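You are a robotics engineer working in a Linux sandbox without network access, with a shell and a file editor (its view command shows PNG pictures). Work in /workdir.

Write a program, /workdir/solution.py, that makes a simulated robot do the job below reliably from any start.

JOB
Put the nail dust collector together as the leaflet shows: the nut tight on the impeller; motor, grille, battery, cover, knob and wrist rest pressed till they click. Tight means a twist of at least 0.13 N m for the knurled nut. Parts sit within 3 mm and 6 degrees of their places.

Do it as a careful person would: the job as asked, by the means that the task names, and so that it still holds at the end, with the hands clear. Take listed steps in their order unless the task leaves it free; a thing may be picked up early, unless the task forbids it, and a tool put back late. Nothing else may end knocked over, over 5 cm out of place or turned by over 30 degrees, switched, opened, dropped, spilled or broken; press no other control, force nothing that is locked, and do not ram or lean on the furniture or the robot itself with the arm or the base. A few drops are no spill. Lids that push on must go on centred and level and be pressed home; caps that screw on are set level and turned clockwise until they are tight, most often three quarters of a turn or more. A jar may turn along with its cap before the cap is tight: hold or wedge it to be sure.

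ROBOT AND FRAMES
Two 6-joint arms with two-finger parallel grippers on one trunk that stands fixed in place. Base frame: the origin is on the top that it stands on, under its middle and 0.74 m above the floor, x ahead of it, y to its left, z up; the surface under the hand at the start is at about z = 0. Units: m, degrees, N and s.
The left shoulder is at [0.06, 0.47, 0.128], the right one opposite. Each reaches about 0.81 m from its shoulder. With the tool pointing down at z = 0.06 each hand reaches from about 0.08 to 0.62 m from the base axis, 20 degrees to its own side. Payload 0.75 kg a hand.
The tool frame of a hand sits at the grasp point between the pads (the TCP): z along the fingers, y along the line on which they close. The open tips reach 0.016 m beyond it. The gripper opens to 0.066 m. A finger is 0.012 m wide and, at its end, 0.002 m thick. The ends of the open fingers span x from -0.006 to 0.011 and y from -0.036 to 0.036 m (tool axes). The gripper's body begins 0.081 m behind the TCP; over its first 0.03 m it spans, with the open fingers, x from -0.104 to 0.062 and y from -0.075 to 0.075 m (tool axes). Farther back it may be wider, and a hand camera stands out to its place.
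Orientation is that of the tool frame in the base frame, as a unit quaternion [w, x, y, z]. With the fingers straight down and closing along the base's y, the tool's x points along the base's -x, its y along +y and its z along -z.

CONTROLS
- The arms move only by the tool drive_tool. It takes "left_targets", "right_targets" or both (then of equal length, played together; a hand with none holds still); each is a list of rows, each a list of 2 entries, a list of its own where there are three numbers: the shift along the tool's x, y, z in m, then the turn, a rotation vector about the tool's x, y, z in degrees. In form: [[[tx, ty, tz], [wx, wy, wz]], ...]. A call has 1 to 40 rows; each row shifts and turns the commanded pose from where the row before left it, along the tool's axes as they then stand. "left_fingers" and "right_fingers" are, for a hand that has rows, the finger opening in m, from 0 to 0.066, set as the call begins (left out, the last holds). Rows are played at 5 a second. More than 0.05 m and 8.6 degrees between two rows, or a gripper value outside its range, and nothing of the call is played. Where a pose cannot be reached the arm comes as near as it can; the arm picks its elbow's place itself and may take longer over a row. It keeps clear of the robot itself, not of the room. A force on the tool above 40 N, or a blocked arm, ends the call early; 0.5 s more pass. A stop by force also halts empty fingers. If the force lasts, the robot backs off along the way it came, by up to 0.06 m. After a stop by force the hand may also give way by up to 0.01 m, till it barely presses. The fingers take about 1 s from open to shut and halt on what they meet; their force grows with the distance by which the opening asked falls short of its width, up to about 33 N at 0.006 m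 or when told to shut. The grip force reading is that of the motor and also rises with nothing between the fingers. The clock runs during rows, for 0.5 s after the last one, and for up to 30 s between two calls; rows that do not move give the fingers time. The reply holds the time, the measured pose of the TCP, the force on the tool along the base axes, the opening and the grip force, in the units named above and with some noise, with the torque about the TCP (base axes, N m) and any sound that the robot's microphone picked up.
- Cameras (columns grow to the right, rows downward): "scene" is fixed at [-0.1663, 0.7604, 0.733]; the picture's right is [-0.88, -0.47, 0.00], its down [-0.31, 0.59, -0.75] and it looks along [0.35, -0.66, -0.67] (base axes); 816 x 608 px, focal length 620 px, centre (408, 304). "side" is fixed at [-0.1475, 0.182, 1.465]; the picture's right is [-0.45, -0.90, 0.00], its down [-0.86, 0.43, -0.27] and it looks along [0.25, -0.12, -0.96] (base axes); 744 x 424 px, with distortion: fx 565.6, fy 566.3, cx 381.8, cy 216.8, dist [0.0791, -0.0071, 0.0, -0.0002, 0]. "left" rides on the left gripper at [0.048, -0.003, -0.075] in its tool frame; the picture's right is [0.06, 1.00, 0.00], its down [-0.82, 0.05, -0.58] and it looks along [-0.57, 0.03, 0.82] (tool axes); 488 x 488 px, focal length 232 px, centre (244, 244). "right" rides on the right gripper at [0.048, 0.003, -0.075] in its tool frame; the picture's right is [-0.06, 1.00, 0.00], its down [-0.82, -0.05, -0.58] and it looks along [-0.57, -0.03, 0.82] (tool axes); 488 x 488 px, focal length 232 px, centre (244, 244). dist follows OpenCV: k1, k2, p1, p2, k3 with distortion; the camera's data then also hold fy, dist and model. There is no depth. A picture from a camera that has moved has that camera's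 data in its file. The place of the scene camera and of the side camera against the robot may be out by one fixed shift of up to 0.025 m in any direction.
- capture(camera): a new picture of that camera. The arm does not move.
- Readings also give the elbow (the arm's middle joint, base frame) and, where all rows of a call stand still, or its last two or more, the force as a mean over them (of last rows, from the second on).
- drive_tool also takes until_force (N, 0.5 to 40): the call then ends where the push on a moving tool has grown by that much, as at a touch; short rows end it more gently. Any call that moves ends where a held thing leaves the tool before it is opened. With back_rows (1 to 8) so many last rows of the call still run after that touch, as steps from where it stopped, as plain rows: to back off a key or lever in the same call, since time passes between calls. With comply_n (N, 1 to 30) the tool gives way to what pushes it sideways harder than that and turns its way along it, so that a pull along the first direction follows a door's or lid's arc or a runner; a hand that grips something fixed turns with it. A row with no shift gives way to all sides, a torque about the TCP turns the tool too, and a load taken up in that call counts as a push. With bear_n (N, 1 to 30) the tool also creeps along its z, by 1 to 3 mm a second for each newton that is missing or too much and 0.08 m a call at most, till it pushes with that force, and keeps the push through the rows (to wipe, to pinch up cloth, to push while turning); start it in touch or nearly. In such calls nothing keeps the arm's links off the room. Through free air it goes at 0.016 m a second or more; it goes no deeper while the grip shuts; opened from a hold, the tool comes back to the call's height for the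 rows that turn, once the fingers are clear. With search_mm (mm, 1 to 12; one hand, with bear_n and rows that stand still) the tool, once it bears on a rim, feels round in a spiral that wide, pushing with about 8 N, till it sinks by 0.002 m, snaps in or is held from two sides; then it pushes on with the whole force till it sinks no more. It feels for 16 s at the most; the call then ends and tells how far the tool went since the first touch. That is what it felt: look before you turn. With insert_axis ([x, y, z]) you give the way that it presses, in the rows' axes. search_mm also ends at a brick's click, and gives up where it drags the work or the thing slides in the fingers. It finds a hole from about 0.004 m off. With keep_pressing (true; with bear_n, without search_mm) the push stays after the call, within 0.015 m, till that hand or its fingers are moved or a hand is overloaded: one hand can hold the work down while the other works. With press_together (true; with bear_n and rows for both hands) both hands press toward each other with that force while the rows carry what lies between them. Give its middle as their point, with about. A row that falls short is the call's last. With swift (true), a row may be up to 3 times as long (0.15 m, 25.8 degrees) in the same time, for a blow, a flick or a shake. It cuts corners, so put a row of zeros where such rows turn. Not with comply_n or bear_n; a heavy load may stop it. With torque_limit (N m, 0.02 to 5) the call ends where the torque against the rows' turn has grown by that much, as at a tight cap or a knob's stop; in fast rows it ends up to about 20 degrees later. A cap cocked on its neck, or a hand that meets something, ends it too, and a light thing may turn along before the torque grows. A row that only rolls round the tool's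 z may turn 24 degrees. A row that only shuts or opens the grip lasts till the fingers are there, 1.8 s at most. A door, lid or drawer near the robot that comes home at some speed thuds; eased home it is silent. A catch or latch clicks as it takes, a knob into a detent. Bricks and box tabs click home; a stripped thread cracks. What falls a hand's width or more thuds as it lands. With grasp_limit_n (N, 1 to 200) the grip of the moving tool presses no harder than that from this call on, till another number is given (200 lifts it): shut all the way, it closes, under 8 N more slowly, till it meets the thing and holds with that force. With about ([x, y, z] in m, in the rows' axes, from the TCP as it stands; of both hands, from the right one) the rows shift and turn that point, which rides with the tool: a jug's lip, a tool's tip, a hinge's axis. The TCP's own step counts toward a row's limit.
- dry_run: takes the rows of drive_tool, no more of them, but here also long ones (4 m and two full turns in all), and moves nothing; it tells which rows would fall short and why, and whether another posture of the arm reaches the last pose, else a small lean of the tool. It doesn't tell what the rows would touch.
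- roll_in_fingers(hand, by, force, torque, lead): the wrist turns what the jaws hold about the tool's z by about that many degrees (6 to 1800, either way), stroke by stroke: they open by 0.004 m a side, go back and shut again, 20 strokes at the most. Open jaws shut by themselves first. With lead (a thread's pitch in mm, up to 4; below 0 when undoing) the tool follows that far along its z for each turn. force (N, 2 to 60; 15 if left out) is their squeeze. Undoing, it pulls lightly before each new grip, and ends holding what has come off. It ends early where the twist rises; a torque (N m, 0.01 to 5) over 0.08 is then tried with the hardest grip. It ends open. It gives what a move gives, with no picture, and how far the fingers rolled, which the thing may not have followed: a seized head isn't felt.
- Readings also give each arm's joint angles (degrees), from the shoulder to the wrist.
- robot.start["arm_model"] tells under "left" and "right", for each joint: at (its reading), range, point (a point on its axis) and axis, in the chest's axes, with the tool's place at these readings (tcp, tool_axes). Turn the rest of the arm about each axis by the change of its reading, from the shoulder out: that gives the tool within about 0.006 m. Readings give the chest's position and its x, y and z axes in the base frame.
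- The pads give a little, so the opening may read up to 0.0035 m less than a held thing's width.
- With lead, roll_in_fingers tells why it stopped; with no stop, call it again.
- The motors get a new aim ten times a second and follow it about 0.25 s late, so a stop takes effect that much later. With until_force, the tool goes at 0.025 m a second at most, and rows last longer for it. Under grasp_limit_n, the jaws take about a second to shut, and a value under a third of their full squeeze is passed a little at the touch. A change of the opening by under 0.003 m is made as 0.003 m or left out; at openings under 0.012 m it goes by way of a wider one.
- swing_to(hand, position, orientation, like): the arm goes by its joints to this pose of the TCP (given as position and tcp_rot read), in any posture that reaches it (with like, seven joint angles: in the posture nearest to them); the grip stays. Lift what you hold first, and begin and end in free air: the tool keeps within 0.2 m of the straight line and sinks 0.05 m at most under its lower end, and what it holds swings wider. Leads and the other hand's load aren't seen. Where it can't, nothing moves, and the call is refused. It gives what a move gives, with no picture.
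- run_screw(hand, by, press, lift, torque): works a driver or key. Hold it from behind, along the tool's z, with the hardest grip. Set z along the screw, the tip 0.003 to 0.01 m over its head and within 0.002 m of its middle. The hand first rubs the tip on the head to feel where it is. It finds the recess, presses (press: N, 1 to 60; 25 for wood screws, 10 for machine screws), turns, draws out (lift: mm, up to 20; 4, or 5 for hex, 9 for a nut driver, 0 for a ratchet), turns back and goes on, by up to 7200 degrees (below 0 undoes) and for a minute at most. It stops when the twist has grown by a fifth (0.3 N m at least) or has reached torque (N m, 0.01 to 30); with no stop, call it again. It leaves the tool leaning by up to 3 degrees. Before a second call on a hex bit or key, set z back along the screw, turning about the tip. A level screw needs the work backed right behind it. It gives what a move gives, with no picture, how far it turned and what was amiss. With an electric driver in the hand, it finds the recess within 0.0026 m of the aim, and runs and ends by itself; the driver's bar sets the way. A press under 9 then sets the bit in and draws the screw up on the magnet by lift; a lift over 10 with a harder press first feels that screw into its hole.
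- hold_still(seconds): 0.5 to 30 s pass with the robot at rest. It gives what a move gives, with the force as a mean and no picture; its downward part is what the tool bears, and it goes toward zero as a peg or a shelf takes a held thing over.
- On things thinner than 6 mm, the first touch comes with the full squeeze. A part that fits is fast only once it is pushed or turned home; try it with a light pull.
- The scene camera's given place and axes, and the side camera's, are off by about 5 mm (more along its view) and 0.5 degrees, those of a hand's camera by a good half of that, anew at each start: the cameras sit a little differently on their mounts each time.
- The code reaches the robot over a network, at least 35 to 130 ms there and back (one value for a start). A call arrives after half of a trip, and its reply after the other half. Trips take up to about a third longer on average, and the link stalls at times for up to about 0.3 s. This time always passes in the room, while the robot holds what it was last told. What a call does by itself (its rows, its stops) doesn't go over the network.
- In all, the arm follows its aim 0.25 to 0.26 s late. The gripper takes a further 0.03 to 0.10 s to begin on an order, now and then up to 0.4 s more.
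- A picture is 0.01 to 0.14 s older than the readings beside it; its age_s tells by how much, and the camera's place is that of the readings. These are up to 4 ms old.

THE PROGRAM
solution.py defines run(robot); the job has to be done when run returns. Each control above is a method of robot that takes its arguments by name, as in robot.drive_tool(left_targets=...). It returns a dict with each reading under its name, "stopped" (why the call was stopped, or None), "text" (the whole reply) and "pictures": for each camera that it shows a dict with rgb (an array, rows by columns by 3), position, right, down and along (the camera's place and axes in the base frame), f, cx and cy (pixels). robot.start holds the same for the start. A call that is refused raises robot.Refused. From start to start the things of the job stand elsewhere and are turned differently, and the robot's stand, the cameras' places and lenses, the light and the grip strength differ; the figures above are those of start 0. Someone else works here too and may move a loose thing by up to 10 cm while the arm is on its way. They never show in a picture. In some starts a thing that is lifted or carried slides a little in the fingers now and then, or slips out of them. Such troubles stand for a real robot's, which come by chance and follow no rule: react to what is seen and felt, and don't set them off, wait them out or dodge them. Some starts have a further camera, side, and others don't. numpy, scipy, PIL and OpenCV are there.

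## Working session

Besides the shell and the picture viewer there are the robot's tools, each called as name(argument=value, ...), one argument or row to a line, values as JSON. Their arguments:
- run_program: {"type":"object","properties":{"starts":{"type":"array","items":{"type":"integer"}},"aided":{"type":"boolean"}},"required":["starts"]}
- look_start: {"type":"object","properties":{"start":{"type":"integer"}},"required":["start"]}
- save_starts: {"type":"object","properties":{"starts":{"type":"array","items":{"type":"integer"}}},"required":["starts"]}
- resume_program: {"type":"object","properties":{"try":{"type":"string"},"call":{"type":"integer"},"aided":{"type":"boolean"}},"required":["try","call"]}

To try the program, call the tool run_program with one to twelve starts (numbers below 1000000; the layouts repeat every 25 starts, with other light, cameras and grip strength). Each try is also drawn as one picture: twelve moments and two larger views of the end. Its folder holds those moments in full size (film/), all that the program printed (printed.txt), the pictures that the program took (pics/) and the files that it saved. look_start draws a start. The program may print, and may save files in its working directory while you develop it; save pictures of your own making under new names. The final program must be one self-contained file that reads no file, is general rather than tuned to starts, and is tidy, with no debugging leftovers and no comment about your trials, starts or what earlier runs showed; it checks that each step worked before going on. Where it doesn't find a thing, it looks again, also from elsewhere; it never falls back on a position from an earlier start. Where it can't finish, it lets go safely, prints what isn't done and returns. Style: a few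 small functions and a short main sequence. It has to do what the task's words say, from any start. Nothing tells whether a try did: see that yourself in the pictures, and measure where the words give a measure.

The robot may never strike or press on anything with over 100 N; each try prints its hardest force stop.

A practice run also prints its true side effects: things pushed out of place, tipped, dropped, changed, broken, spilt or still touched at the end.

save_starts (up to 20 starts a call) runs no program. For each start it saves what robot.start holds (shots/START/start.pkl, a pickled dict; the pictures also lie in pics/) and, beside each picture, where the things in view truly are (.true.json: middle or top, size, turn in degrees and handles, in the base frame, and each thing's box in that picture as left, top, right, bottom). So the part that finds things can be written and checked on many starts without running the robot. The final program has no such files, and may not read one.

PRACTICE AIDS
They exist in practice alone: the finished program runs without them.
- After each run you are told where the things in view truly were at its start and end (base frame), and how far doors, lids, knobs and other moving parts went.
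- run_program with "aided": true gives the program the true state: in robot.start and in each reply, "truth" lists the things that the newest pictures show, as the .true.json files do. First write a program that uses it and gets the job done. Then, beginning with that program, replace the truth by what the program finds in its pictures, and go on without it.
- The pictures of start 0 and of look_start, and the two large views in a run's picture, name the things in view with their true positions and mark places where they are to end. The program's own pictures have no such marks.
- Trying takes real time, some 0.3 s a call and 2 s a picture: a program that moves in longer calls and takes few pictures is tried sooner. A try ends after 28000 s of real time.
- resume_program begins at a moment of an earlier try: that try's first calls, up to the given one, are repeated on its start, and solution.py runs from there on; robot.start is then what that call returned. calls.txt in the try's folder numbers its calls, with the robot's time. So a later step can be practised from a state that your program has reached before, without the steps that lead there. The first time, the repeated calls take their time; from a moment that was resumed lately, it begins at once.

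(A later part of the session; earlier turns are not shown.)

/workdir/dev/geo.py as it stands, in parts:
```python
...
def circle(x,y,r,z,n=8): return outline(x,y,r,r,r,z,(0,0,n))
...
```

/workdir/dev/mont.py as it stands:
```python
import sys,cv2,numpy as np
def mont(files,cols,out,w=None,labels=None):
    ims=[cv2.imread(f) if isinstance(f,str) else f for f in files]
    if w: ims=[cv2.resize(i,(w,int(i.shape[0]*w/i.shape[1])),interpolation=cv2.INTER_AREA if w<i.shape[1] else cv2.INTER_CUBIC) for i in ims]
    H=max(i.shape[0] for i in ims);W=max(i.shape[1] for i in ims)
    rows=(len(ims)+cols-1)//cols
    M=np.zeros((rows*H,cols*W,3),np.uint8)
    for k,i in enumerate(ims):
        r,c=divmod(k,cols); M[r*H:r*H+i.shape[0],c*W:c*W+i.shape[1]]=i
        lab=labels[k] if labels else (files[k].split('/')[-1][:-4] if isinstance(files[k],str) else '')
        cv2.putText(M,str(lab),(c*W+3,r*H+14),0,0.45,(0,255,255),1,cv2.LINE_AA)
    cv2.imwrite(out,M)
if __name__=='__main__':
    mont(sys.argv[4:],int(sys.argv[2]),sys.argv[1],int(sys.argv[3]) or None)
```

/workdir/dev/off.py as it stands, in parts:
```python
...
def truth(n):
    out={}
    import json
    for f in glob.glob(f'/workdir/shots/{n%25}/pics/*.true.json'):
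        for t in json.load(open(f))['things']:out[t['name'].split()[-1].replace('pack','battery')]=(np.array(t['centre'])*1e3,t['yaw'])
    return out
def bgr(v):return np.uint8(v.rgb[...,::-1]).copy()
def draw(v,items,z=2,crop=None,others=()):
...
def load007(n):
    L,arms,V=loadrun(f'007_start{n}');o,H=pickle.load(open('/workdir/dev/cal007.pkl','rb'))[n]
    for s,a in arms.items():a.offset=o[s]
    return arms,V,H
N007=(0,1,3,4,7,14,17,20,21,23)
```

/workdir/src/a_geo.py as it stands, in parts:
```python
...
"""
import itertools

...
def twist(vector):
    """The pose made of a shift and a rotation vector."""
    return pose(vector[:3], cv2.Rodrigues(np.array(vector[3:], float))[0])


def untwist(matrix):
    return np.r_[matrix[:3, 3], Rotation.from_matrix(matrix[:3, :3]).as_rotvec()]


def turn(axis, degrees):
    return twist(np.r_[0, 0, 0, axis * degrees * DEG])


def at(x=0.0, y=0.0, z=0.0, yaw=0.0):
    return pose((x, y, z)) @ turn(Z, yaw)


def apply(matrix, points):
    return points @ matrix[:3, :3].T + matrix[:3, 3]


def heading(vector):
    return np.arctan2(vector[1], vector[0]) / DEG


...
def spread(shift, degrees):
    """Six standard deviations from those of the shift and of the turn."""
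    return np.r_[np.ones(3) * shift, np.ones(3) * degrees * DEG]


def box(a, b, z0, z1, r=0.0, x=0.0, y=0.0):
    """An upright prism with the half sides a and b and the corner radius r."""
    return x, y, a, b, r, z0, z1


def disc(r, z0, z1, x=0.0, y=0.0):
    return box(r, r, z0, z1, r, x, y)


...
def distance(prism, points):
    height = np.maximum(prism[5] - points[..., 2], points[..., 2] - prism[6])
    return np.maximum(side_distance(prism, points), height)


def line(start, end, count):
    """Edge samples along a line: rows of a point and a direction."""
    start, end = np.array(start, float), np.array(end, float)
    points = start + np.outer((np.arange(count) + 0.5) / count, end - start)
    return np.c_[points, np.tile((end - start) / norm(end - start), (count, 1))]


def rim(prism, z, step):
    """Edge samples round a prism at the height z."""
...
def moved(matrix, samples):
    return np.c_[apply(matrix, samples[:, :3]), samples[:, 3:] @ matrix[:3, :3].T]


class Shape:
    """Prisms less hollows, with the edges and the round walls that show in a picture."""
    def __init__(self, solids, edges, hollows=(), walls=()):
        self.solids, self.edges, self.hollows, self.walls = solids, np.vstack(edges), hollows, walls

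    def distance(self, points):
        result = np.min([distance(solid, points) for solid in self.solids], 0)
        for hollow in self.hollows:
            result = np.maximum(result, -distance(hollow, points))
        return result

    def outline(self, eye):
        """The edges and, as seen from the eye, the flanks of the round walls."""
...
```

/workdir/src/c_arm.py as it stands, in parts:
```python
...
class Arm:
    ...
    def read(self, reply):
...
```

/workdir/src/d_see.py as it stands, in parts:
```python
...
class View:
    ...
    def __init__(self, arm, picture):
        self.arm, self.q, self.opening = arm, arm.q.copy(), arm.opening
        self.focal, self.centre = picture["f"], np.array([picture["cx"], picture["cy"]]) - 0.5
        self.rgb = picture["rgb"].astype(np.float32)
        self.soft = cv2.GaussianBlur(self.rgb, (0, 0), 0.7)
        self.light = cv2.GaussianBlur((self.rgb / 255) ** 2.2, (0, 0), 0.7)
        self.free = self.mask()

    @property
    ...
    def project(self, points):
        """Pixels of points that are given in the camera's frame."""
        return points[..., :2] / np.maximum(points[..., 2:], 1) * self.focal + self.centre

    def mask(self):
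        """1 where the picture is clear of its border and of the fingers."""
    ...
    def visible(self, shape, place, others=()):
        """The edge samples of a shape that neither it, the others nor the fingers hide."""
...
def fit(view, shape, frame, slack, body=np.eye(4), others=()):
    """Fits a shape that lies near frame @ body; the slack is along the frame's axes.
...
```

View /workdir/dev/m.png

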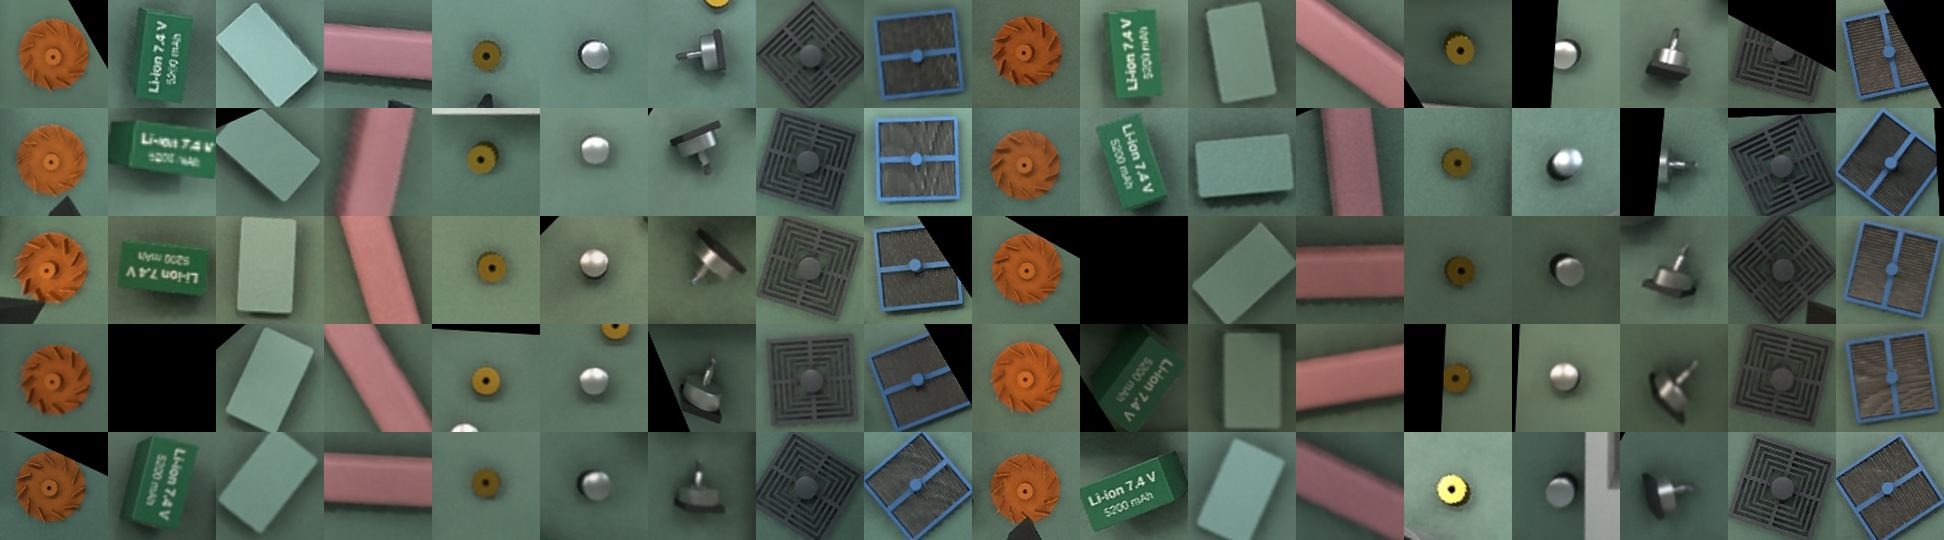

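```bash
cd /workdir && cat > src/b_parts.py <<'E'


# ---------------------------------------------------------------- the kit

WELL, BAY, SHAFT, PEGS = (-20.15, 30.0), (-2.1, -71.2), (-69.0, -71.0), (72.0, 0.0)


def housing_shape():
    body, bay = box(95, 105, 3, 69, 7.5), box(35.7, 19.7, 29, 99, 0, *BAY)
    recess, tray = box(67.2, 67.2, 61, 99, 0, *WELL), box(63.2, 63.2, 45.6, 99, 0, *WELL)
    well, seat = disc(57.8, 11, 99, *WELL), box(16.7, 16.7, 5, 99, 0, *WELL)
    pins = [disc(3, 69, 80, *SHAFT), disc(4, 69, 81, PEGS[0], -60), disc(4, 69, 81, PEGS[0], 60)]
    edges = [rim(body, 69, 7), rim(body, 3, 14), rim(recess, 69, 9), rim(bay, 69, 7),
             rim(well, 45.6, 10), rim(well, 11, 10), rim(seat, 11, 6)]
    edges += [rim(box(3, 3, 0, 0, 0, WELL[0], WELL[1] + y), 5, 6) for y in (-8, 8)]
    return Shape([body, *pins], edges, [recess, tray, well, seat, bay])


def leaflet_shape():
    slats = [box(60 - k * 3.5, 210, 0, 33 * k + 33, 0, 60 + k * 10.5, 0) for k in range(8)]
    return Shape(slats, [line((0, -210, 0), (0, 210, 0), 40)])


def motor_shape(a=16, t=6, r=15, h=19, s=2.6):
    plate, can, shaft = box(a, a, 0, t), disc(r, t, h), disc(s, h, 40)
    corners = [line((x, y, 0), (x, y, t), 2) for x in (a, -a) for y in (a, -a)]
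    return Shape([plate, can, shaft], [rim(plate, 0, 3), rim(plate, t, 3), rim(can, h, 3), rim(shaft, 40, 3), *corners],
                 walls=[can, shaft])


def impeller_shape(r=52, t=2, hub=11.7, hole=3.15):
    plate, boss = disc(r, 0, t), disc(hub, t, 12)
    return Shape([plate, boss], [rim(plate, t, 5), rim(boss, 12, 2.5), rim(disc(hole, 0, 12), 12, 1.5)])


def nut_shape(top=11.6, r=12, hole=3.25):
    return Shape([disc(top, 0, 9)], [rim(disc(top, 0, 9), 9, 2), rim(disc(hole, 0, 9), 9, 1.5), rim(disc(r, 0, 9), 0, 3)])


def filter_shape(a=62.5, t=13, inner=57.35, bar=3.95, r=8.6):
    frame, knob = box(a, a, 0, t), disc(r, t, 26)
    panes = [box((inner - bar) / 2, inner, -1, t + 0.1, 0, side * (inner + bar) / 2) for side in (1, -1)]
    return Shape([frame, knob], [rim(frame, t, 5), rim(frame, 0, 9), rim(knob, 26, 2.5), *(rim(p, t, 7) for p in panes)],
                 panes)


def grille_shape(a=66.5, t=5, inner=59.7, r=16.45):
    frame, knob = box(a, a, 0, t), disc(r, t, 17)
    return Shape([frame, knob], [rim(frame, t, 5), rim(frame, 0, 9), rim(box(inner, inner, 0, t), t, 7), rim(knob, 17, 3)])


def block_shape(a, b, h, r):
    body = box(a, b, 0, h, r)
    return Shape([body], [rim(body, h, 3), rim(body, 0, 4)])


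def knob_shape(top=11.2, r=11.8, h=16):
    return Shape([disc(top, 0, h)], [rim(disc(top, 0, h), h, 2), rim(disc(r, 0, h), 0, 3)], walls=[disc(r, 1, h - 3)])


def rest_shape():
    body = box(90, 19, 7, 19, 7)
    return Shape([box(90, 19, 0, 26, 7)], [rim(body, 13, 4)])


@dataclass
class Thing:
    """Something on the table, with all that is needed to find it, hold it and fit it."""
    name: str
    shape: Shape
    colour: tuple            # ranges of red over green, blue over green and brightness, in logs against the table
    levels: tuple            # two heights between which its plan stays the same
    period: float            # the turn after which it looks the same, 0 if it is round
    width: float = 0.0       # between the fingers
    grip: float = 0.0        # height of the fingertips over its foot
    seat: np.ndarray = None  # its place in the housing
    place: np.ndarray = None


ANY = (-9, 9)
WHITE, METAL = ((0.11, 0.36), (-0.03, 0.2), (-0.9, 9)), ((0.09, 0.36), (-0.01, 0.3), ANY)
ON_ITS_SIDE = at(-12, 0, 16.4) @ turn(Y, 94.4)


def kit():
    return [
        Thing("housing", housing_shape(), WHITE, (5, 67), 360),
        Thing("leaflet", leaflet_shape(), WHITE, (0, 0), 360),
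        Thing("motor", motor_shape(), METAL, (3, 16), 90, 30, 8, at(*WELL, 5)),
        Thing("impeller", impeller_shape(), ((0.6, 9), (-9, -0.2), ANY), (2, 4), 0, 23.4, 3.5, at(*WELL, 24)),
        Thing("nut", nut_shape(), ((0.1, 0.62), (-9, -0.1), ANY), (2, 8), 0, 24, 1.5, at(*WELL, 36)),
        Thing("filter", filter_shape(), ((-9, 0.05), (0.22, 9), ANY), (12, 12), 180, 17.2, 15, at(*WELL, 45.6)),
        Thing("grille", grille_shape(), ((0.06, 0.36), (0.04, 0.3), (-9, 0.1)), (2, 5), 90, 32.9, 6.5, at(*WELL, 61)),
        Thing("battery", block_shape(35, 19, 42, 1), ((-9, -0.11), (-9, 0.05), ANY), (4, 40), 180, 38, 31, at(*BAY, 29)),
        Thing("cover", block_shape(38.5, 22.5, 16, 3), ((-0.1, 0.12), (-0.05, 0.16), (0.1, 9)), (15, 15), 180, 45, 3,
              at(*BAY, 69)),
        Thing("knob", knob_shape(), METAL, (3, 14), 0, 24, 3, at(*SHAFT, 69)),
        Thing("rest", rest_shape(), ((0.38, 9), (-0.05, 0.45), ANY), (6, 20), 180, 38, 6, at(*PEGS, 69, 90)),
    ]
E
sed -i 's/^import itertools$/import itertools\nfrom dataclasses import dataclass/' src/a_geo.py
cat > src/e_find.py <<'E'


# ---------------------------------------------------------------- finding

CELL = 2.0
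TABLE = ((260, 0), (440, 680))


def tints(view):
    """Red over green, blue over green and brightness of each pixel, in logs."""
    red, green, blue = np.log(view.soft + 6).transpose(2, 0, 1)
    return np.dstack([red - green, blue - green, green])


def trust(view):
    """How much each pixel tells about the table: most when it is near and straight below."""
    rows, columns = np.indices(view.free.shape)
    rays = np.dstack([columns - view.centre[0], rows - view.centre[1], np.full(rows.shape, view.focal)])
    camera = view.camera
    steep = np.maximum(-(rays @ camera[2, :3]) / norm(rays, axis=2) - 0.4, 0)
    return np.float32(view.free * steep ** 2 * (300 / camera[2, 3]) ** 2)


def from_above(view, image, z, area):
    """The image laid onto a level plane; rows run along x and columns along y."""
    (x, y), (a, b) = area
    to_camera = inv(view.camera) @ at(x - a, y - b, z)
    lens = np.c_[np.eye(3)[:, :2] * view.focal, (*view.centre, 1)]
    warp = lens @ (to_camera[:3, [1, 0, 3]] * (CELL, CELL, 1))
    return cv2.warpPerspective(image, warp, (int(2 * b / CELL), int(2 * a / CELL)),
                               flags=cv2.WARP_INVERSE_MAP | cv2.INTER_LINEAR)


def table_hue(views):
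    """The table's colour in these pictures of one camera: the commonest there."""
    hues = np.vstack([tints(view)[trust(view) > 0.05][::7, :2] for view in views])
    hue = np.percentile(hues, 35, axis=0)
    for _ in range(10):
        hue = hues[norm(hues - hue, axis=1) < 0.06].mean(0)
    return hue


def likeness(view, colour):
    """From 0 to 1, how well each pixel fits the colour."""
    tint = tints(view) - np.r_[view.arm.hue, 0]
    table = (norm(tint[..., :2], axis=2) < 0.06) & (view.free > 0)
    tint[..., 2] -= np.median(tint[table if table.sum() > 200 else view.free > 0][:, 2])
    low, high = np.transpose(colour)
    return np.float32(np.clip(0.5 + np.minimum(tint - low, high - tint) / (0.08, 0.08, 0.8), 0, 1).prod(2))


def stencils(thing, rest, yaw):
    """The thing's plan and a ring round it, each with a sum of 1."""
    half = int(max(np.hypot(abs(s[0]) + s[2], abs(s[1]) + s[3]) for s in thing.shape.solids) / CELL) + 12
    steps = np.arange(-half, half + 1) * CELL
    points = np.dstack(np.meshgrid(steps, steps, max(thing.levels[1], 1), indexing="ij"))
    points = apply(inv(at(yaw=yaw) @ rest), points)
    outer = np.min([distance(solid, points) for solid in thing.shape.solids], 0)
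    inner = thing.shape.distance(points) if thing.name == "filter" else outer
    plan, ring = inner < 0, (outer > 1.5) & (outer < 10)
    return np.float32(plan / plan.sum()), np.float32(ring / ring.sum())


def candidates(views, thing, rest, area, others):
    """Places in the area where the thing's colour fills its plan, the best first, with their scores."""
    seen = weight = 0
    for view in views:
        image = np.dstack([likeness(view, thing.colour), trust(view)])
        low, high = (from_above(view, image, z, area) for z in thing.levels)
        like, trusted = np.minimum(low, high).transpose(2, 0, 1)
        seen, weight = seen + like * trusted, weight + trusted
    known = weight / (weight + 0.01)
    maps = np.dstack([seen / (weight + 0.01), known])
    period = thing.period if rest[2, 2] > 0 else 360
    yaws = np.arange(0, max(period, 1), 6 if thing.width == 0 else 10)
    scores = []
    for yaw in yaws:
        plan, ring = (cv2.filter2D(maps, -1, stencil, borderType=cv2.BORDER_CONSTANT)
                      for stencil in stencils(thing, rest, yaw))
        scores.append(plan[..., 0] / (plan[..., 1] * 0.7 + 0.3) - (ring[..., 0] + 0.02) / (ring[..., 1] + 0.02))
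    score, best = np.max(scores, 0), np.argmax(scores, 0)
    points = np.dstack([*np.indices(score.shape), 0 * score]) * CELL + np.r_[np.subtract(*area), 1]
    for shape, place in others:
        score[shape.distance(apply(inv(place), points + 3 * Z)) < 8] = 0
    while score.max() > 0.1:
        cell = np.unravel_index(score.argmax(), score.shape)
        yield at(*points[cell][:2], 0, yaws[best[cell]]), score[cell]
        score[norm(points - points[cell], axis=2) < 20] = 0
E
cat > dev/t4.py <<'E'
exec(open('/workdir/dev/off.py').read())
ims=[];lab=[]
for n in N007:
    arms,V,H=load007(n);T=truth(n);t0=time.time()
    for a in arms.values():a.hue=table_hue([v for v in V if v.arm is a and v.tag=='S'])
    o=[]
    for th in kit():
        rest=ON_ITS_SIDE if th.name=='motor' else np.eye(4)
        if th.name=='motor':th.levels=(15,15)
        c=list(itertools.islice(candidates(V,th,rest,TABLE,[] if th.name=='housing' else [(kit()[0].shape,H)]),5))
        P=T[th.name][0][:2]
        if th.name=='leaflet':P=apply(at(*P,0,T[th.name][1]+90),np.array([-96,0,0]))[:2]
        d=[norm(p[:2,3]-P) for p,s in c];k=int(np.argmin(d)) if d else -1
        o.append(f'{th.name[:4]} #{k} {d[k]:.0f}mm {c[k][1]:.2f}/{max([s for j,(p,s) in enumerate(c) if j!=k],default=0):.2f}' if d else th.name+' NONE')
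    print(n,' | '.join(o),round(time.time()-t0))
E
python dev/t4.py
```

```text
0 hous #0 2mm 0.89/0.62 | leaf #1 8mm 0.47/0.47 | moto #0 6mm 0.66/0.58 | impe #3 38mm 0.53/0.54 | nut #0 1mm 0.90/0.00 | filt #0 1mm 0.58/0.37 | grille NONE | batt #0 1mm 0.64/0.35 | cove #0 2mm 0.53/0.32 | knob #0 1mm 0.65/0.61 | rest #0 3mm 0.77/0.63 48
1 hous #0 4mm 0.90/0.62 | leaf #1 5mm 0.49/0.49 | moto #0 7mm 0.65/0.54 | impe #2 32mm 0.54/0.54 | nut #0 4mm 0.92/0.00 | filt #0 5mm 0.72/0.47 | grille NONE | batt #0 2mm 0.40/0.23 | cove #0 4mm 0.46/0.23 | knob #0 4mm 0.53/0.46 | rest #0 4mm 0.82/0.67 40
3 hous #0 6mm 0.91/0.62 | leaf #3 15mm 0.57/0.72 | moto #1 17mm 0.59/0.60 | impe #3 32mm 0.55/0.56 | nut #0 4mm 0.70/0.00 | filt #0 5mm 0.76/0.46 | grille NONE | batt #0 7mm 0.48/0.25 | cove #0 9mm 0.43/0.24 | knob #0 11mm 0.77/0.46 | rest #0 8mm 0.83/0.68 43
4 hous #0 3mm 0.83/0.61 | leaf #1 2mm 0.48/0.48 | moto #1 344mm 0.49/0.50 | impe #1 36mm 0.55/0.55 | nut #0 2mm 0.63/0.00 | filt #0 4mm 0.68/0.42 | grille NONE | batt #0 2mm 0.59/0.33 | cove #0 1mm 0.51/0.25 | knob #0 3mm 0.55/0.45 | rest #0 3mm 0.83/0.69 41
7 hous #0 6mm 0.89/0.61 | leaf #1 12mm 0.51/0.52 | moto #1 8mm 0.55/0.59 | impe #2 34mm 0.55/0.55 | nut #0 5mm 0.92/0.00 | filt #0 6mm 0.55/0.37 | grille NONE | batt #0 5mm 0.62/0.36 | cove #0 5mm 0.47/0.24 | knob #0 7mm 0.76/0.44 | rest #0 4mm 0.80/0.64 44
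14 hous #0 2mm 0.89/0.62 | leaf #0 7mm 0.75/0.71 | moto #0 5mm 0.60/0.58 | impe #2 38mm 0.54/0.54 | nut #0 2mm 0.88/0.20 | filt #0 2mm 0.67/0.40 | grille NONE | batt #0 4mm 0.56/0.31 | cove #0 2mm 0.44/0.23 | knob #0 1mm 0.70/0.42 | rest #0 2mm 0.90/0.74 42
17 hous #0 3mm 0.89/0.62 | leaf #0 2mm 0.73/0.66 | moto #0 16mm 0.63/0.61 | impe #4 37mm 0.53/0.54 | nut #0 3mm 0.94/0.00 | filt #0 3mm 0.72/0.44 | grille NONE | batt #0 2mm 0.73/0.38 | cove #0 3mm 0.49/0.25 | knob #0 2mm 0.90/0.48 | rest #0 0mm 0.88/0.72 42
20 hous #0 2mm 0.89/0.62 | leaf #0 8mm 0.50/0.49 | moto #0 10mm 0.62/0.60 | impe #3 35mm 0.53/0.54 | nut #0 3mm 0.83/0.00 | filt #0 2mm 0.73/0.47 | grille NONE | batt #0 3mm 0.50/0.31 | cove #0 3mm 0.37/0.25 | knob #0 4mm 0.84/0.54 | rest #0 1mm 0.89/0.72 42
21 hous #0 4mm 0.87/0.61 | leaf #0 7mm 0.50/0.48 | moto #1 10mm 0.54/0.58 | impe #1 33mm 0.54/0.54 | nut #0 4mm 0.87/0.00 | filt #0 3mm 0.76/0.46 | grille NONE | batt #0 4mm 0.56/0.32 | cove #0 6mm 0.50/0.28 | knob #0 5mm 0.58/0.48 | rest #0 7mm 0.80/0.66 43
23 hous #0 4mm 0.88/0.62 | leaf #0 1mm 0.49/0.48 | moto #0 11mm 0.62/0.48 | impe #3 34mm 0.53/0.54 | nut #0 6mm 0.87/0.00 | filt #0 5mm 0.65/0.40 | grille NONE | batt #0 4mm 0.68/0.39 | cove #0 4mm 0.49/0.25 | knob #2 6mm 0.46/0.54 | rest #0 4mm 0.76/0.62 41<string>:624: RuntimeWarning: invalid value encountered in divide
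```

```bash
cd /workdir && python - <<'E'
import re
s=open('src/e_find.py').read()
a=s.index('def tints');b=s.index('def from_above')
s=s[:a]+'''def trust(view):
    """How much each pixel tells about the table: most when it is near and straight below."""
    camera = view.camera
    steep = np.maximum(-(view.rays @ np.float32(camera[2, :3])) - 0.4, 0)
    return np.float32(view.free * steep ** 2 * (300 / camera[2, 3]) ** 2)


'''+s[b:]
s=s.replace("tints(view)[trust(view) > 0.05][::7, :2]","view.tint[trust(view) > 0.05][::7, :2]")
a=s.index('def likeness')
s=s[:a]+'''def likeness(view, colour):
    """From 0 to 1, how well each pixel fits the colour."""
    some = view.tint[::4, ::4][view.free[::4, ::4] > 0]
    table = norm(some[:, :2] - view.arm.hue, axis=1) < 0.06
    zero = (*view.arm.hue, np.median(some[table if table.sum() > 20 else ..., 2]))
    result = 1
    for channel, origin, (low, high), blur in zip(cv2.split(view.tint), zero, colour, (0.08, 0.08, 0.8)):
        channel = channel - np.float32(origin)
        result = result * np.clip(0.5 + np.minimum(channel - low, high - channel) / blur, 0, 1)
    return result


def stencils(thing, lie, yaw):
    """The thing's plan and a ring round it, each with a sum of 1."""
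    half = int(thing.shape.radius / CELL) + 12
    steps = np.arange(-half, half + 1) * CELL
    points = np.dstack(np.meshgrid(steps, steps, np.mean(lie.levels), indexing="ij"))
    points = apply(inv(at(yaw=yaw) @ lie.pose), points)
    outer = np.min([distance(solid, points) for solid in thing.shape.solids], 0)
    plan = (thing.shape.distance(points) if thing.name == "filter" else outer) < 0
    ring = (outer > 1.5) & (outer < 10)
    return np.float32(plan / plan.sum()), np.float32(ring / ring.sum())


def candidates(views, thing, lie, area, others):
    """Places in the area where the thing's colour fills its plan, the best first, with their scores."""
    seen = weight = 0
    for view in views:
        image = np.dstack([likeness(view, thing.colour), trust(view)])
        low, high = (from_above(view, image, z, area) for z in lie.levels)
        like, trusted = cv2.split(np.minimum(low, high))
        seen, weight = seen + like * trusted, weight + trusted
    maps = np.dstack([seen, weight]) / (weight[..., None] + 0.01)
    yaws = np.arange(0, max(lie.period, 1), 10)
    score = []
    for yaw in yaws:
        plan, ring = (cv2.filter2D(maps, -1, stencil, borderType=cv2.BORDER_CONSTANT)
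                      for stencil in stencils(thing, lie, yaw))
        score.append(plan[..., 0] / (plan[..., 1] * 0.7 + 0.3) - (ring[..., 0] + 0.02) / (ring[..., 1] + 0.02))
    score = np.array(score)
    points = np.dstack([*np.indices(weight.shape), 0 * weight]) * CELL + np.r_[np.subtract(*area), 4]
    for shape, place in others:
        score[:, shape.distance(apply(inv(place), points)) < 6] = 0
    while score.max() > 0.12:
        k, *cell = np.unravel_index(score.argmax(), score.shape)
        spot = points[*cell]
        yield at(*spot[:2], 0, yaws[k]), score[k, *cell]
        alike = np.abs((yaws - yaws[k] + lie.period / 2) % max(lie.period, 1) - lie.period / 2) < 35
        score[alike[:, None, None] & (norm(points - spot, axis=2) < 10 + thing.shape.radius / 2)] = 0


def best_views(views, shape, place, others):
    """The views that show the shape best, the best first."""
    def worth(view):
        return len(view.visible(shape, place, others)) / norm(view.camera[:3, 3] - place[:3, 3])
    near = sorted(views, key=lambda view: norm(view.camera[:3, 3] - place[:3, 3]))
    return sorted(near[:10], key=worth, reverse=True)


def locate(views, thing, area, others, slack=spread((4, 4, 2), (0.5, 0.5, 5))):
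    """Finds the thing by its colour and then by its edges. Gives its pose and how sure that is."""
    found = [(None, 0.0)]
    for lie in thing.lies:
        for frame, score in itertools.islice(candidates(views, thing, lie, area, others), 6):
            if score > found[-1][1]:
                view = best_views(views, thing.shape, frame @ lie.pose, others)[0]
                place, match = fit(view, thing.shape, frame, slack, lie.pose, others)
                found = sorted(found + [(place, score * match ** 2)], key=lambda entry: entry[1])
    return found[-1]
'''
open('src/e_find.py','w').write(s)
s=open('src/d_see.py').read()
s=s.replace('''        self.free = self.mask()
''','''        red, green, blue = cv2.split(np.log(self.soft + 6))
        self.tint = np.dstack([red - green, blue - green, green])
        rows, columns = np.indices(red.shape)
        rays = np.dstack([columns - self.centre[0], rows - self.centre[1], 0 * red + self.focal])
        self.rays = np.float32(rays / norm(rays, axis=2, keepdims=True))
        self.free = self.mask()
''')
open('src/d_see.py','w').write(s)
s=open('src/a_geo.py').read()
s=s.replace('''hollows, walls

''','''hollows, walls
        self.radius = max(np.hypot(abs(x) + a - r, abs(y) + b - r) + r for x, y, a, b, r, _, _ in solids)

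''')
open('src/a_geo.py','w').write(s)
s=open('src/b_parts.py').read()
a=s.index('@dataclass')
s=s[:a]+'''@dataclass
class Lie:
    """One way in which a thing can lie on the table."""
    levels: tuple  # two heights between which its plan stays the same
    period: float  # the turn after which it looks the same, 0 if it is round
    pose: np.ndarray = field(default_factory=at)


@dataclass
class Thing:
    """Something on the table, with all that is needed to find it, hold it and fit it."""
    name: str
    shape: Shape
    colour: tuple  # ranges of red over green, blue over green and brightness, in logs against the table
    lies: list
    width: float = 0.0  # between the fingers
    grip: float = 0.0  # height of the fingertips over its foot
    seat: np.ndarray = None  # its pose in the housing
    place: np.ndarray = None  # its pose as last seen


ANY = (-9, 9)
WHITE, METAL = ((0.11, 0.36), (-0.03, 0.2), (-0.9, 9)), ((0.09, 0.36), (-0.01, 0.3), ANY)
GREY, MINT = ((0.06, 0.36), (0.04, 0.3), (-9, 0.1)), ((-0.1, 0.12), (-0.05, 0.16), (0.1, 9))
ORANGE, BRASS = ((0.6, 9), (-9, -0.2), ANY), ((0.1, 0.62), (-9, -0.1), ANY)
BLUE, GREEN, PINK = ((-9, 0.05), (0.22, 9), ANY), ((-9, -0.11), (-9, 0.05), ANY), ((0.38, 9), (-0.05, 0.45), ANY)


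def kit():
    on_its_side = Lie((15, 15), 360, at(-12, 0, 16.4) @ turn(Y, 94.4))
    return [
        Thing("housing", housing_shape(), WHITE, [Lie((5, 67), 360)]),
        Thing("leaflet", leaflet_shape(), WHITE, [Lie((0, 1), 360)]),
        Thing("motor", motor_shape(), METAL, [on_its_side, Lie((2, 8), 90)], 30, 8, at(*WELL, 5)),
        Thing("impeller", impeller_shape(), ORANGE, [Lie((0, 3), 0)], 23.4, 3.5, at(*WELL, 24)),
        Thing("nut", nut_shape(), BRASS, [Lie((2, 8), 0)], 24, 1.5, at(*WELL, 36)),
        Thing("filter", filter_shape(), BLUE, [Lie((12, 12), 180)], 17.2, 15, at(*WELL, 45.6)),
        Thing("grille", grille_shape(), GREY, [Lie((2, 5), 90)], 32.9, 6.5, at(*WELL, 61)),
        Thing("battery", block_shape(35, 19, 42, 1), GREEN, [Lie((4, 40), 180)], 38, 31, at(*BAY, 29)),
        Thing("cover", block_shape(38.5, 22.5, 16, 3), MINT, [Lie((15, 15), 180)], 45, 3, at(*BAY, 69)),
        Thing("knob", knob_shape(), METAL, [Lie((3, 14), 0)], 24, 3, at(*SHAFT, 69)),
        Thing("rest", rest_shape(), PINK, [Lie((6, 20), 180)], 38, 6, at(*PEGS, 69, 90)),
    ]
'''
a=s.index('def leaflet_shape');b=s.index('def motor_shape')
s=s[:a]+'''def leaflet_shape(lean=150):
    steps = [box(95 - k * lean / 16, 210, 0, 33 * k + 33, 0, 95 + k * lean / 16, 0) for k in range(8)]
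    corners = [(0, -210, 0), (0, 210, 0), (lean, 210, 265), (lean, -210, 265)]
    return Shape(steps, [line(corners[k - 1], corners[k], 25) for k in range(4)])


'''+s[b:]
open('src/b_parts.py','w').write(s)
E
sed -i 's/^from dataclasses import dataclass/from dataclasses import dataclass, field/' src/a_geo.py
cat > dev/t5.py <<'E'
exec(open('/workdir/dev/off.py').read())
arms,V,H=load007(4);T=truth(4);P=at(*T['leaflet'][0][:2],0,T['leaflet'][1]+90)@at(-96.5)
ims=[]
for k in (1,5,13,16,3,6):
    v=V[k];im=bgr(v)
    for lean,c in((100,(0,0,255)),(150,(0,255,0)),(190,(255,0,0))):
        u=v.project(apply(inv(v.camera)@P,leaflet_shape(lean).edges[:,:3]))
        for p in u:cv2.circle(im,tuple(np.int32(p)),1,c,-1)
    ims.append(im)
for k in (2,3,14,15,8,20):
    v=V[k];im=bgr(v)
    for z in range(0,400,20):
        for lean,c in((.3,(0,0,255)),(.5,(0,255,0))):
            u=v.project(apply(inv(v.camera),np.array([-lean*max(z-60,0),0,z])));cv2.circle(im,tuple(np.int32(u)),2,c,-1)
    for z in (0,30):
        for p in v.project(apply(inv(v.camera),rim(disc(45,0,1),z,9)[:,:3])):cv2.circle(im,tuple(np.int32(p)),1,(0,255,255),-1)
    ims.append(im)
mont(ims,4,'dev/m.png',450)
E
python dev/t5.py
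```

```text
(no output)
```

View /workdir/dev/m.png

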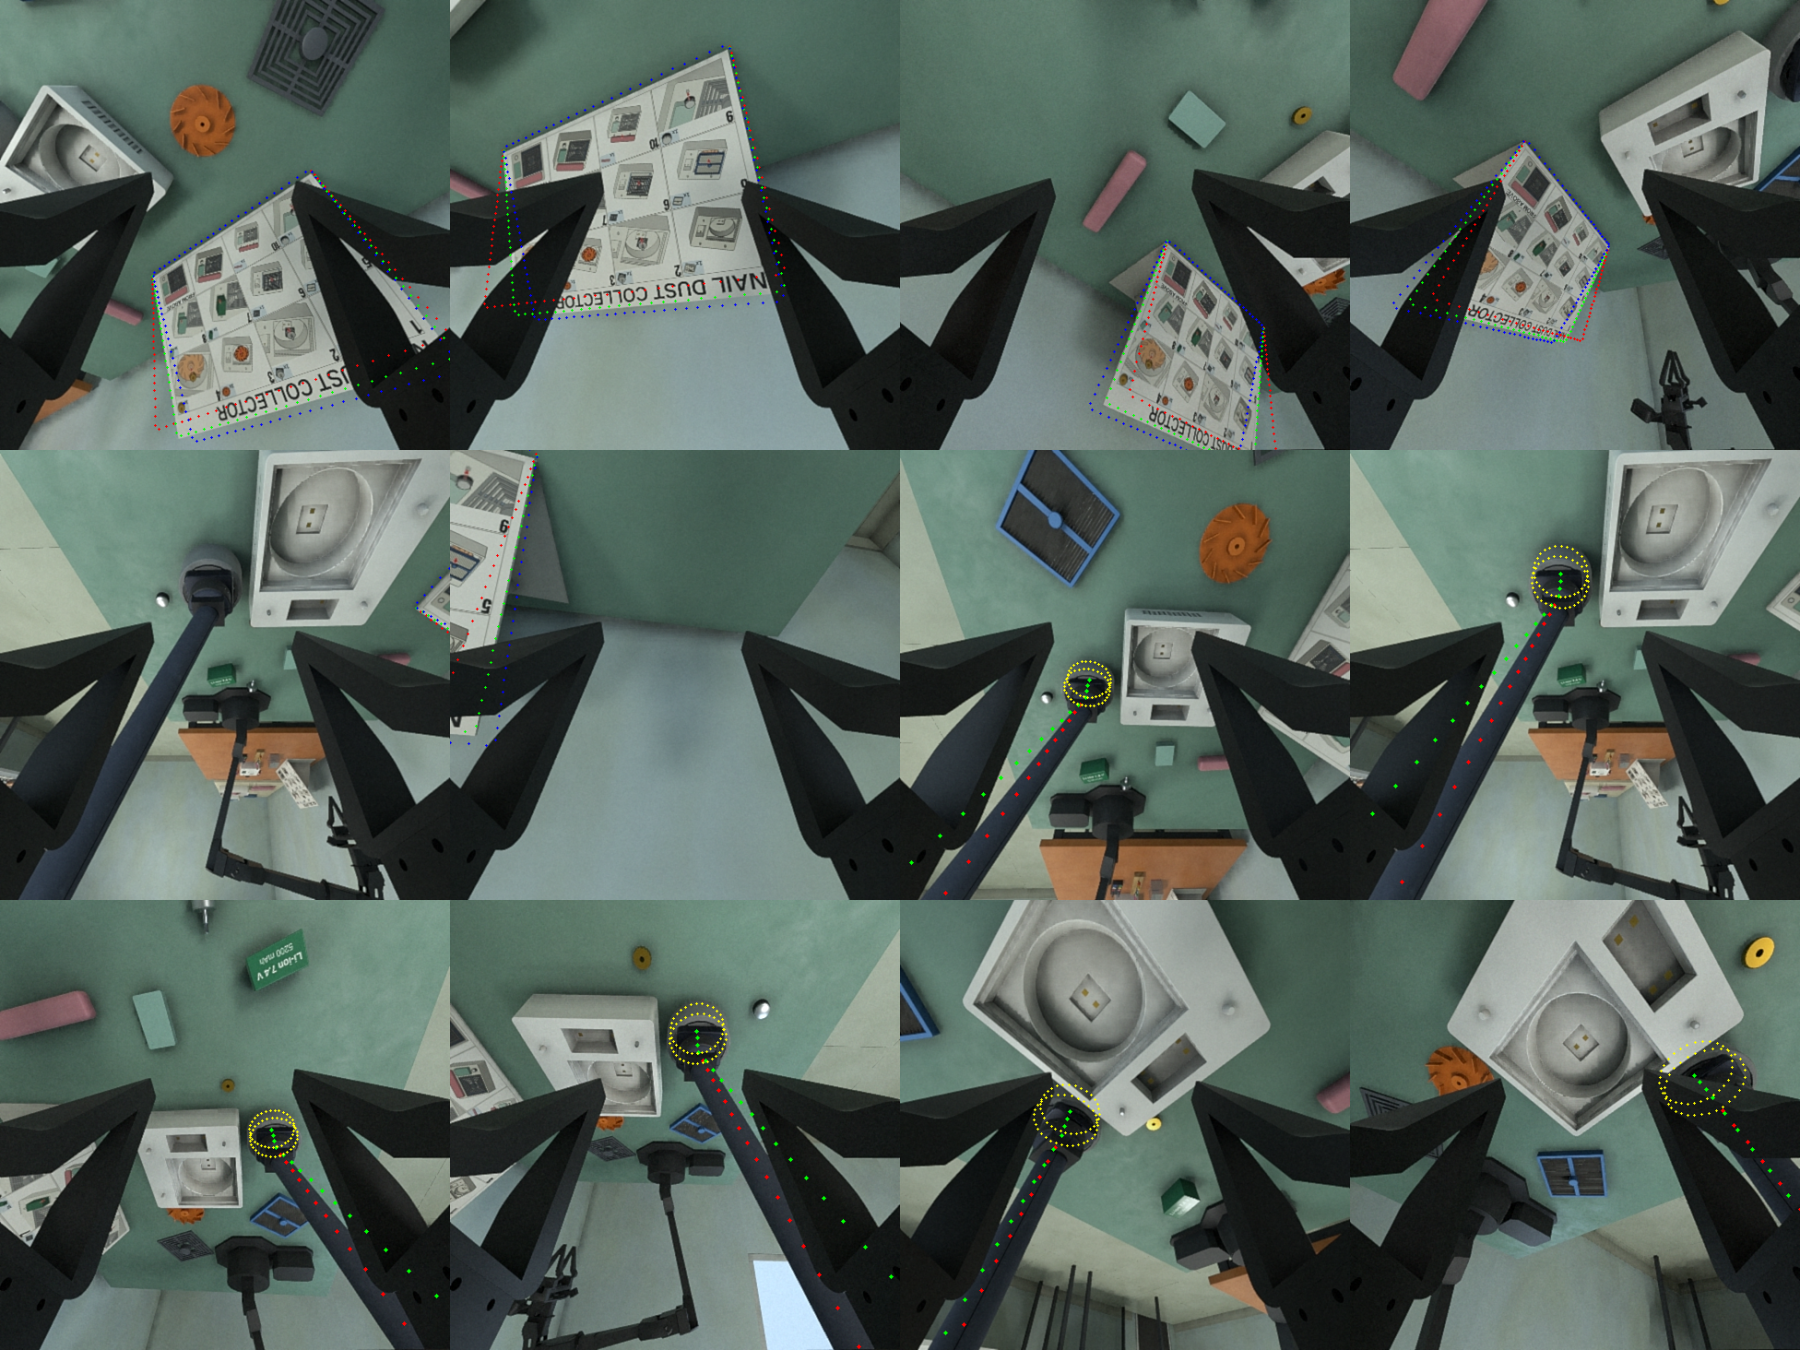

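```bash
cd /workdir && sed -i 's/def leaflet_shape(lean=150)/def leaflet_shape(lean=153)/' src/b_parts.py && cat >> src/b_parts.py <<'E'


def fixture_shape():
    """The robot's own post and the feet of its arms."""
    pole = [disc(26, z, z + 30, -0.27 * (z - 45)) for z in range(100, 600, 30)]
    feet = [box(150, 102, 0, 25, 60, 10, y) for y in (470, -470)] + [disc(70, 0, 150, 60, y) for y in (470, -470)]
    return Shape([disc(47, 0, 110), *pole, *feet], [np.zeros((0, 6))])
E
cat > dev/t6.py <<'E'
exec(open('/workdir/dev/off.py').read())
ims=[];lab=[]
for n in map(int,sys.argv[1:]):
    arms,V,H=load007(n);T=truth(n);t0=time.time()
    for a in arms.values():a.hue=table_hue([v for v in V if v.arm is a and v.tag=='S'])
    o=[];K={t.name:t for t in kit()};others=[(fixture_shape(),at())]
    for name in 'housing leaflet filter impeller grille rest battery nut cover motor knob'.split():
        th=K[name];p,s=locate(V,th,TABLE,others)
        P=T[name][0][:2]
        if name=='leaflet':P=apply(at(*P,0,T[name][1]+90),np.array([-96,0,0]))[:2]
        if p is None:o.append(name+' NONE');continue
        c=apply(p,20*Z if name=='motor' else 0*Z)
        o.append(f'{name[:4]} {norm(c[:2]-P):.0f}mm z{c[2]:.0f} {s:.2f}')
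        if name in('motor','knob'):ims.append(cv2.resize(draw(best_views(V,th.shape,p,others)[0],[(th.shape,p)],5,22),(200,200)))
        others.append((th.shape,p))
    print(n,' | '.join(o),round(time.time()-t0),flush=True)
mont(ims,10,f'dev/m{sys.argv[1]}.png')
E
export OMP_NUM_THREADS=1 OPENBLAS_NUM_THREADS=1; python dev/t6.py 0 1 3 4 7 & python dev/t6.py 14 17 20 21 23; wait; python dev/mont.py dev/m.png 1 0 dev/m0.png dev/m14.png
```

```text
14 hous 3mm z0 0.65 | leaf 1mm z1 0.66 | filt 4mm z-1 0.52 | impe 3mm z-1 0.70 | gril 2mm z-0 0.37 | rest 7mm z2 0.57 | batt 4mm z-1 0.23 | nut 2mm z-1 0.55 | cove 2mm z1 0.30 | moto 2mm z15 0.59 | knob 1mm z-1 0.31 45
0 hous 3mm z0 0.68 | leaf 8mm z2 0.46 | filt 1mm z0 0.48 | impe 2mm z-1 0.66 | gril 2mm z-0 0.29 | rest 3mm z-0 0.62 | batt 4mm z-4 0.50 | nut 1mm z1 0.50 | cove 2mm z0 0.35 | moto 3mm z14 0.26 | knob 1mm z-1 0.38 49
17 hous 1mm z0 0.65 | leaf 6mm z1 0.68 | filt 2mm z-0 0.64 | impe 1mm z-0 0.55 | gril 3mm z0 0.34 | rest 7mm z2 0.60 | batt 2mm z-2 0.37 | nut 2mm z-1 0.72 | cove 3mm z0 0.35 | moto 2mm z12 0.16 | knob 2mm z-1 0.55 42
1 hous 5mm z0 0.68 | leaf 9mm z0 0.43 | filt 6mm z0 0.53 | impe 7mm z-1 0.60 | gril 7mm z-1 0.36 | rest 5mm z-0 0.65 | batt 7mm z-2 0.25 | nut 5mm z-2 0.53 | cove 3mm z-0 0.33 | moto 2mm z14 0.20 | knob 2mm z-1 0.28 45
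20 hous 3mm z0 0.64 | leaf 3mm z0 0.50 | filt 4mm z0 0.65 | impe 4mm z-1 0.55 | gril 3mm z2 0.31 | rest 1mm z-0 0.83 | batt 4mm z-1 0.23 | nut 2mm z-0 0.44 | cove 3mm z0 0.30 | moto 5mm z13 0.21 | knob 2mm z-1 0.36 46
3 hous 6mm z0 0.69 | leaf 650mm z0 0.42 | filt 6mm z-1 0.58 | impe 6mm z-1 0.57 | gril 5mm z1 0.44 | rest 13mm z3 0.50 | batt 10mm z-4 0.34 | nut 5mm z-2 0.52 | cove 12mm z1 0.33 | moto 8mm z14 0.30 | knob 11mm z-1 0.38 45
21 hous 4mm z-0 0.65 | leaf 2mm z1 0.59 | filt 4mm z-3 0.69 | impe 6mm z-1 0.70 | gril 7mm z1 0.32 | rest 9mm z-0 0.69 | batt 4mm z-2 0.27 | nut 4mm z-0 0.44 | cove 7mm z-1 0.34 | moto 404mm z20 0.11 | knob 5mm z-0 0.17 43
4 hous 2mm z-0 0.62 | leaf 6mm z-1 0.46 | filt 2mm z-2 0.61 | impe 2mm z-1 0.52 | gril 6mm z-1 0.34 | rest 5mm z0 0.68 | batt 1mm z-3 0.23 | nut 1mm z-1 0.53 | cove 0mm z0 0.46 | moto 546mm z15 0.11 | knob 1mm z-1 0.16 48
23 hous 4mm z-0 0.59 | leaf 5mm z-3 0.54 | filt 3mm z0 0.50 | impe 4mm z-1 0.73 | gril 2mm z-1 0.35 | rest 7mm z0 0.48 | batt 4mm z-1 0.21 | nut 5mm z-1 0.67 | cove 4mm z1 0.34 | moto 3mm z14 0.11 | knob 4mm z-0 0.23 47
7 hous 7mm z0 0.64 | leaf 9mm z-0 0.58 | filt 7mm z-1 0.44 | impe 8mm z-0 0.54 | gril 3mm z1 0.37 | rest 4mm z-0 0.75 | batt 2mm z-1 0.18 | nut 5mm z-1 0.71 | cove 6mm z-0 0.44 | moto 361mm z14 0.04 | knob 380mm z0 0.07 45
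```

View /workdir/dev/m.png

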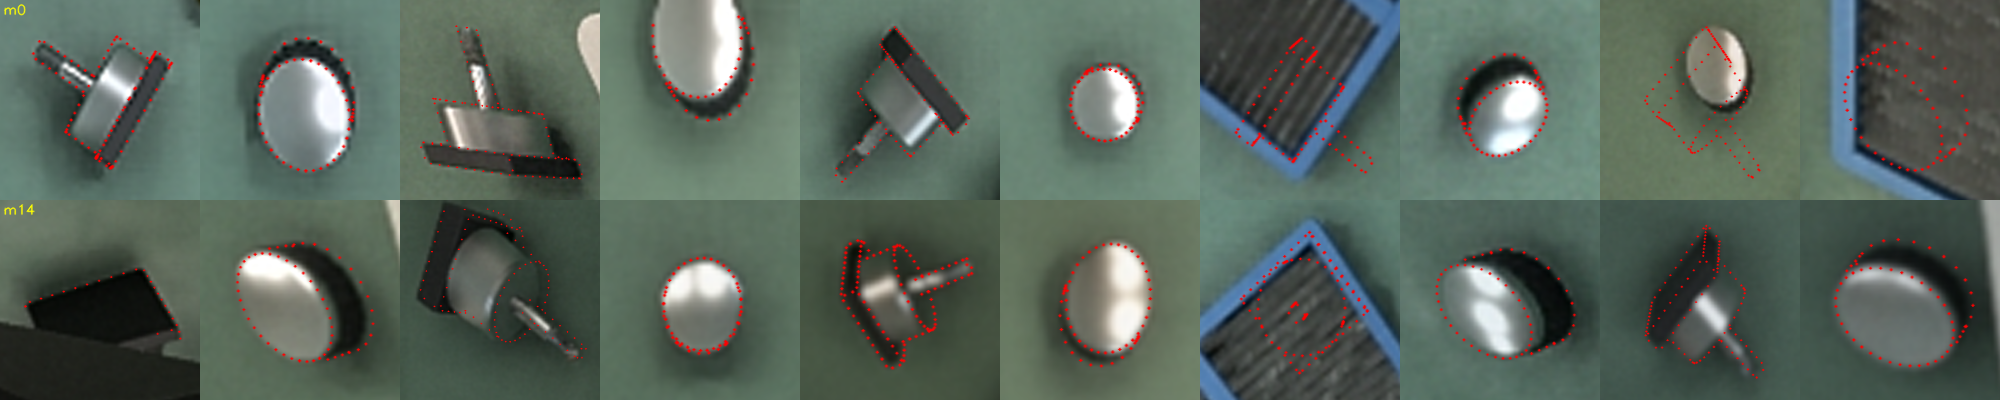

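```bash
cd /workdir && cat >> dev/off.py <<'E'
def ba(build,p0,free,items,rounds=(4,3,2,2),show=True):
    """items: [view,frame,body,slack,others]; frame is the prior mean"""
    p=dict(p0);xs=[np.zeros(6) if len(it)<6 else it[5] for it in items];nf=len(free)
    for reach in rounds:
        sh=build(**p);A=np.eye(nf)*.05;b=np.zeros(nf);blocks=[];ms=[]
        for it,x in zip(items,xs):
            v,F,B,slack,oth=it[:5];place=F@twist(x)@B;eye=apply(inv(place),v.camera[:3,3]);S=sh.outline(eye)
            vis=v.visible(sh,place,oth);idx=np.array([np.flatnonzero((S==r).all(1))[0] for r in vis],int)
            if len(idx)<12:blocks.append(None);continue
            C=inv(v.camera)@F;e,n,w=v.edges(moved(C@twist(x)@B,S[idx]),reach,2.)
            f=lambda S,x:((v.project(apply(C@twist(x)@B,S[idx,:3]))-e)*n).sum(1)
            r=f(S,x);cols=[]
            for k in free:
                for h in(1e-4,-1e-4):
                    S2=build(**{**p,k:p[k]+h}).outline(eye)
                    if len(S2)==len(S):break
                cols.append((f(S2,x)-r)/h)
            Jp=np.array(cols).T;Jx=np.array([(f(S,x+np.eye(6)[i]*1e-5)-r)/1e-5 for i in range(6)]).T
            W=w/((.3+.15*reach**1.3)**2+(2*r)**2);Hxx=Jx.T*W@Jx+np.diag(slack**-2.);Hpx=Jp.T*W@Jx;gx=Jx.T*W@r+x/slack**2;Hi=inv(Hxx)
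            A+=Jp.T*W@Jp-Hpx@Hi@Hpx.T;b+=Jp.T*W@r-Hpx@Hi@gx;blocks.append((Hi,Hpx,gx));ms.append(np.mean(np.sqrt(w)*np.exp(-(r/.9)**2)))
        d=-np.linalg.solve(A,b)*1.3;p.update({k:p[k]+x for k,x in zip(free,d)})
        xs=[x if bl is None else x-1.3*bl[0]@(bl[2]+bl[1].T@d/1.3) for x,bl in zip(xs,blocks)]
    if show:print(len(items),' '.join(f'{k}={p[k]:.2f}({s:.2f})' for k,s in zip(free,np.sqrt(np.diag(inv(A))))),'match',np.percentile(ms,[10,50,90]))
    return p,[it[1]@twist(x)@it[2] for it,x in zip(items,xs)]
E
cat > dev/t7.py <<'E'
exec(open('/workdir/dev/off.py').read())
def knob_shape(top=11.2,r=11.8,h=16,r0=11.8):
    return Shape([disc(top, 0, h)], [rim(disc(top, 0, h), h, 2), rim(disc(r0, 0, h), 0, 3)], walls=[disc(r, 1, 11)])
I={'motor':[],'knob':[]};p0={'motor':dict(a=16,t=5.5,r=14.5,h=16,s=2.7),'knob':dict(top=11.2,r=11.8,h=15,r0=11.8)};Bd={'motor':motor_shape,'knob':knob_shape}
for n in N007:
    arms,V,H=load007(n);T=truth(n);others=[(fixture_shape(),at()),(housing_shape(),H)];Hs=at(*T['housing'][0][:2])
    for name in I:
        sh=Bd[name](**p0[name]);B=kit()[2].lies[0].pose if name=='motor' else np.eye(4)
        for v in V:
            if norm(v.camera[:3,3]-T[name][0])>420:continue
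            best=(None,0)
            if len(v.visible(sh,at(*T[name][0][:2])@B,others))<35:continue
            for yaw in (range(0,360,20) if name=='motor' else [0]):
                F=at(*T[name][0][:2],0,yaw)@(at(-8) if name=='motor' else at())
                P,m=fit(v,sh,F,spread((4,4,1),(.3,.3,6)),B,others)
                if m>best[1]:best=(P,m)
            if best[1]>.5:
                P=best[0]@inv(B);F=at(*P[:2,3],0,heading(P[:,0]));I[name].append([v,F,B,spread((9,9,1),(.3,1.5,9)),others,untwist(inv(F)@P)])
ims=[]
for name in I:
    p,Ps=ba(Bd[name],p0[name],list(p0[name]),I[name],(3,3,2,2,2,2,2,2))
    if name=='motor':print('tilt',np.median([np.degrees(np.arccos(P[2,2])) for P in Ps]),np.median([P[2,3] for P in Ps]))
    o=np.argsort([norm(it[0].camera[:3,3]-P[:3,3]) for it,P in zip(I[name],Ps)])
    ims+=[cv2.resize(draw(I[name][k][0],[(Bd[name](**p),Ps[k])],6,20),(240,240)) for k in o[:8]]
mont(ims,8,'dev/m.png')
E
python dev/t7.py
```

```text
42 a=15.68(0.05) t=5.98(0.07) r=14.23(0.08) h=17.46(0.08) s=1.82(0.05) match [0.58 0.66 0.76]
tilt 94.54467395365398 16.411565111741265
25 top=11.06(0.04) r=11.93(0.08) h=14.39(0.22) r0=11.58(0.09) match [0.62 0.73 0.79]
```

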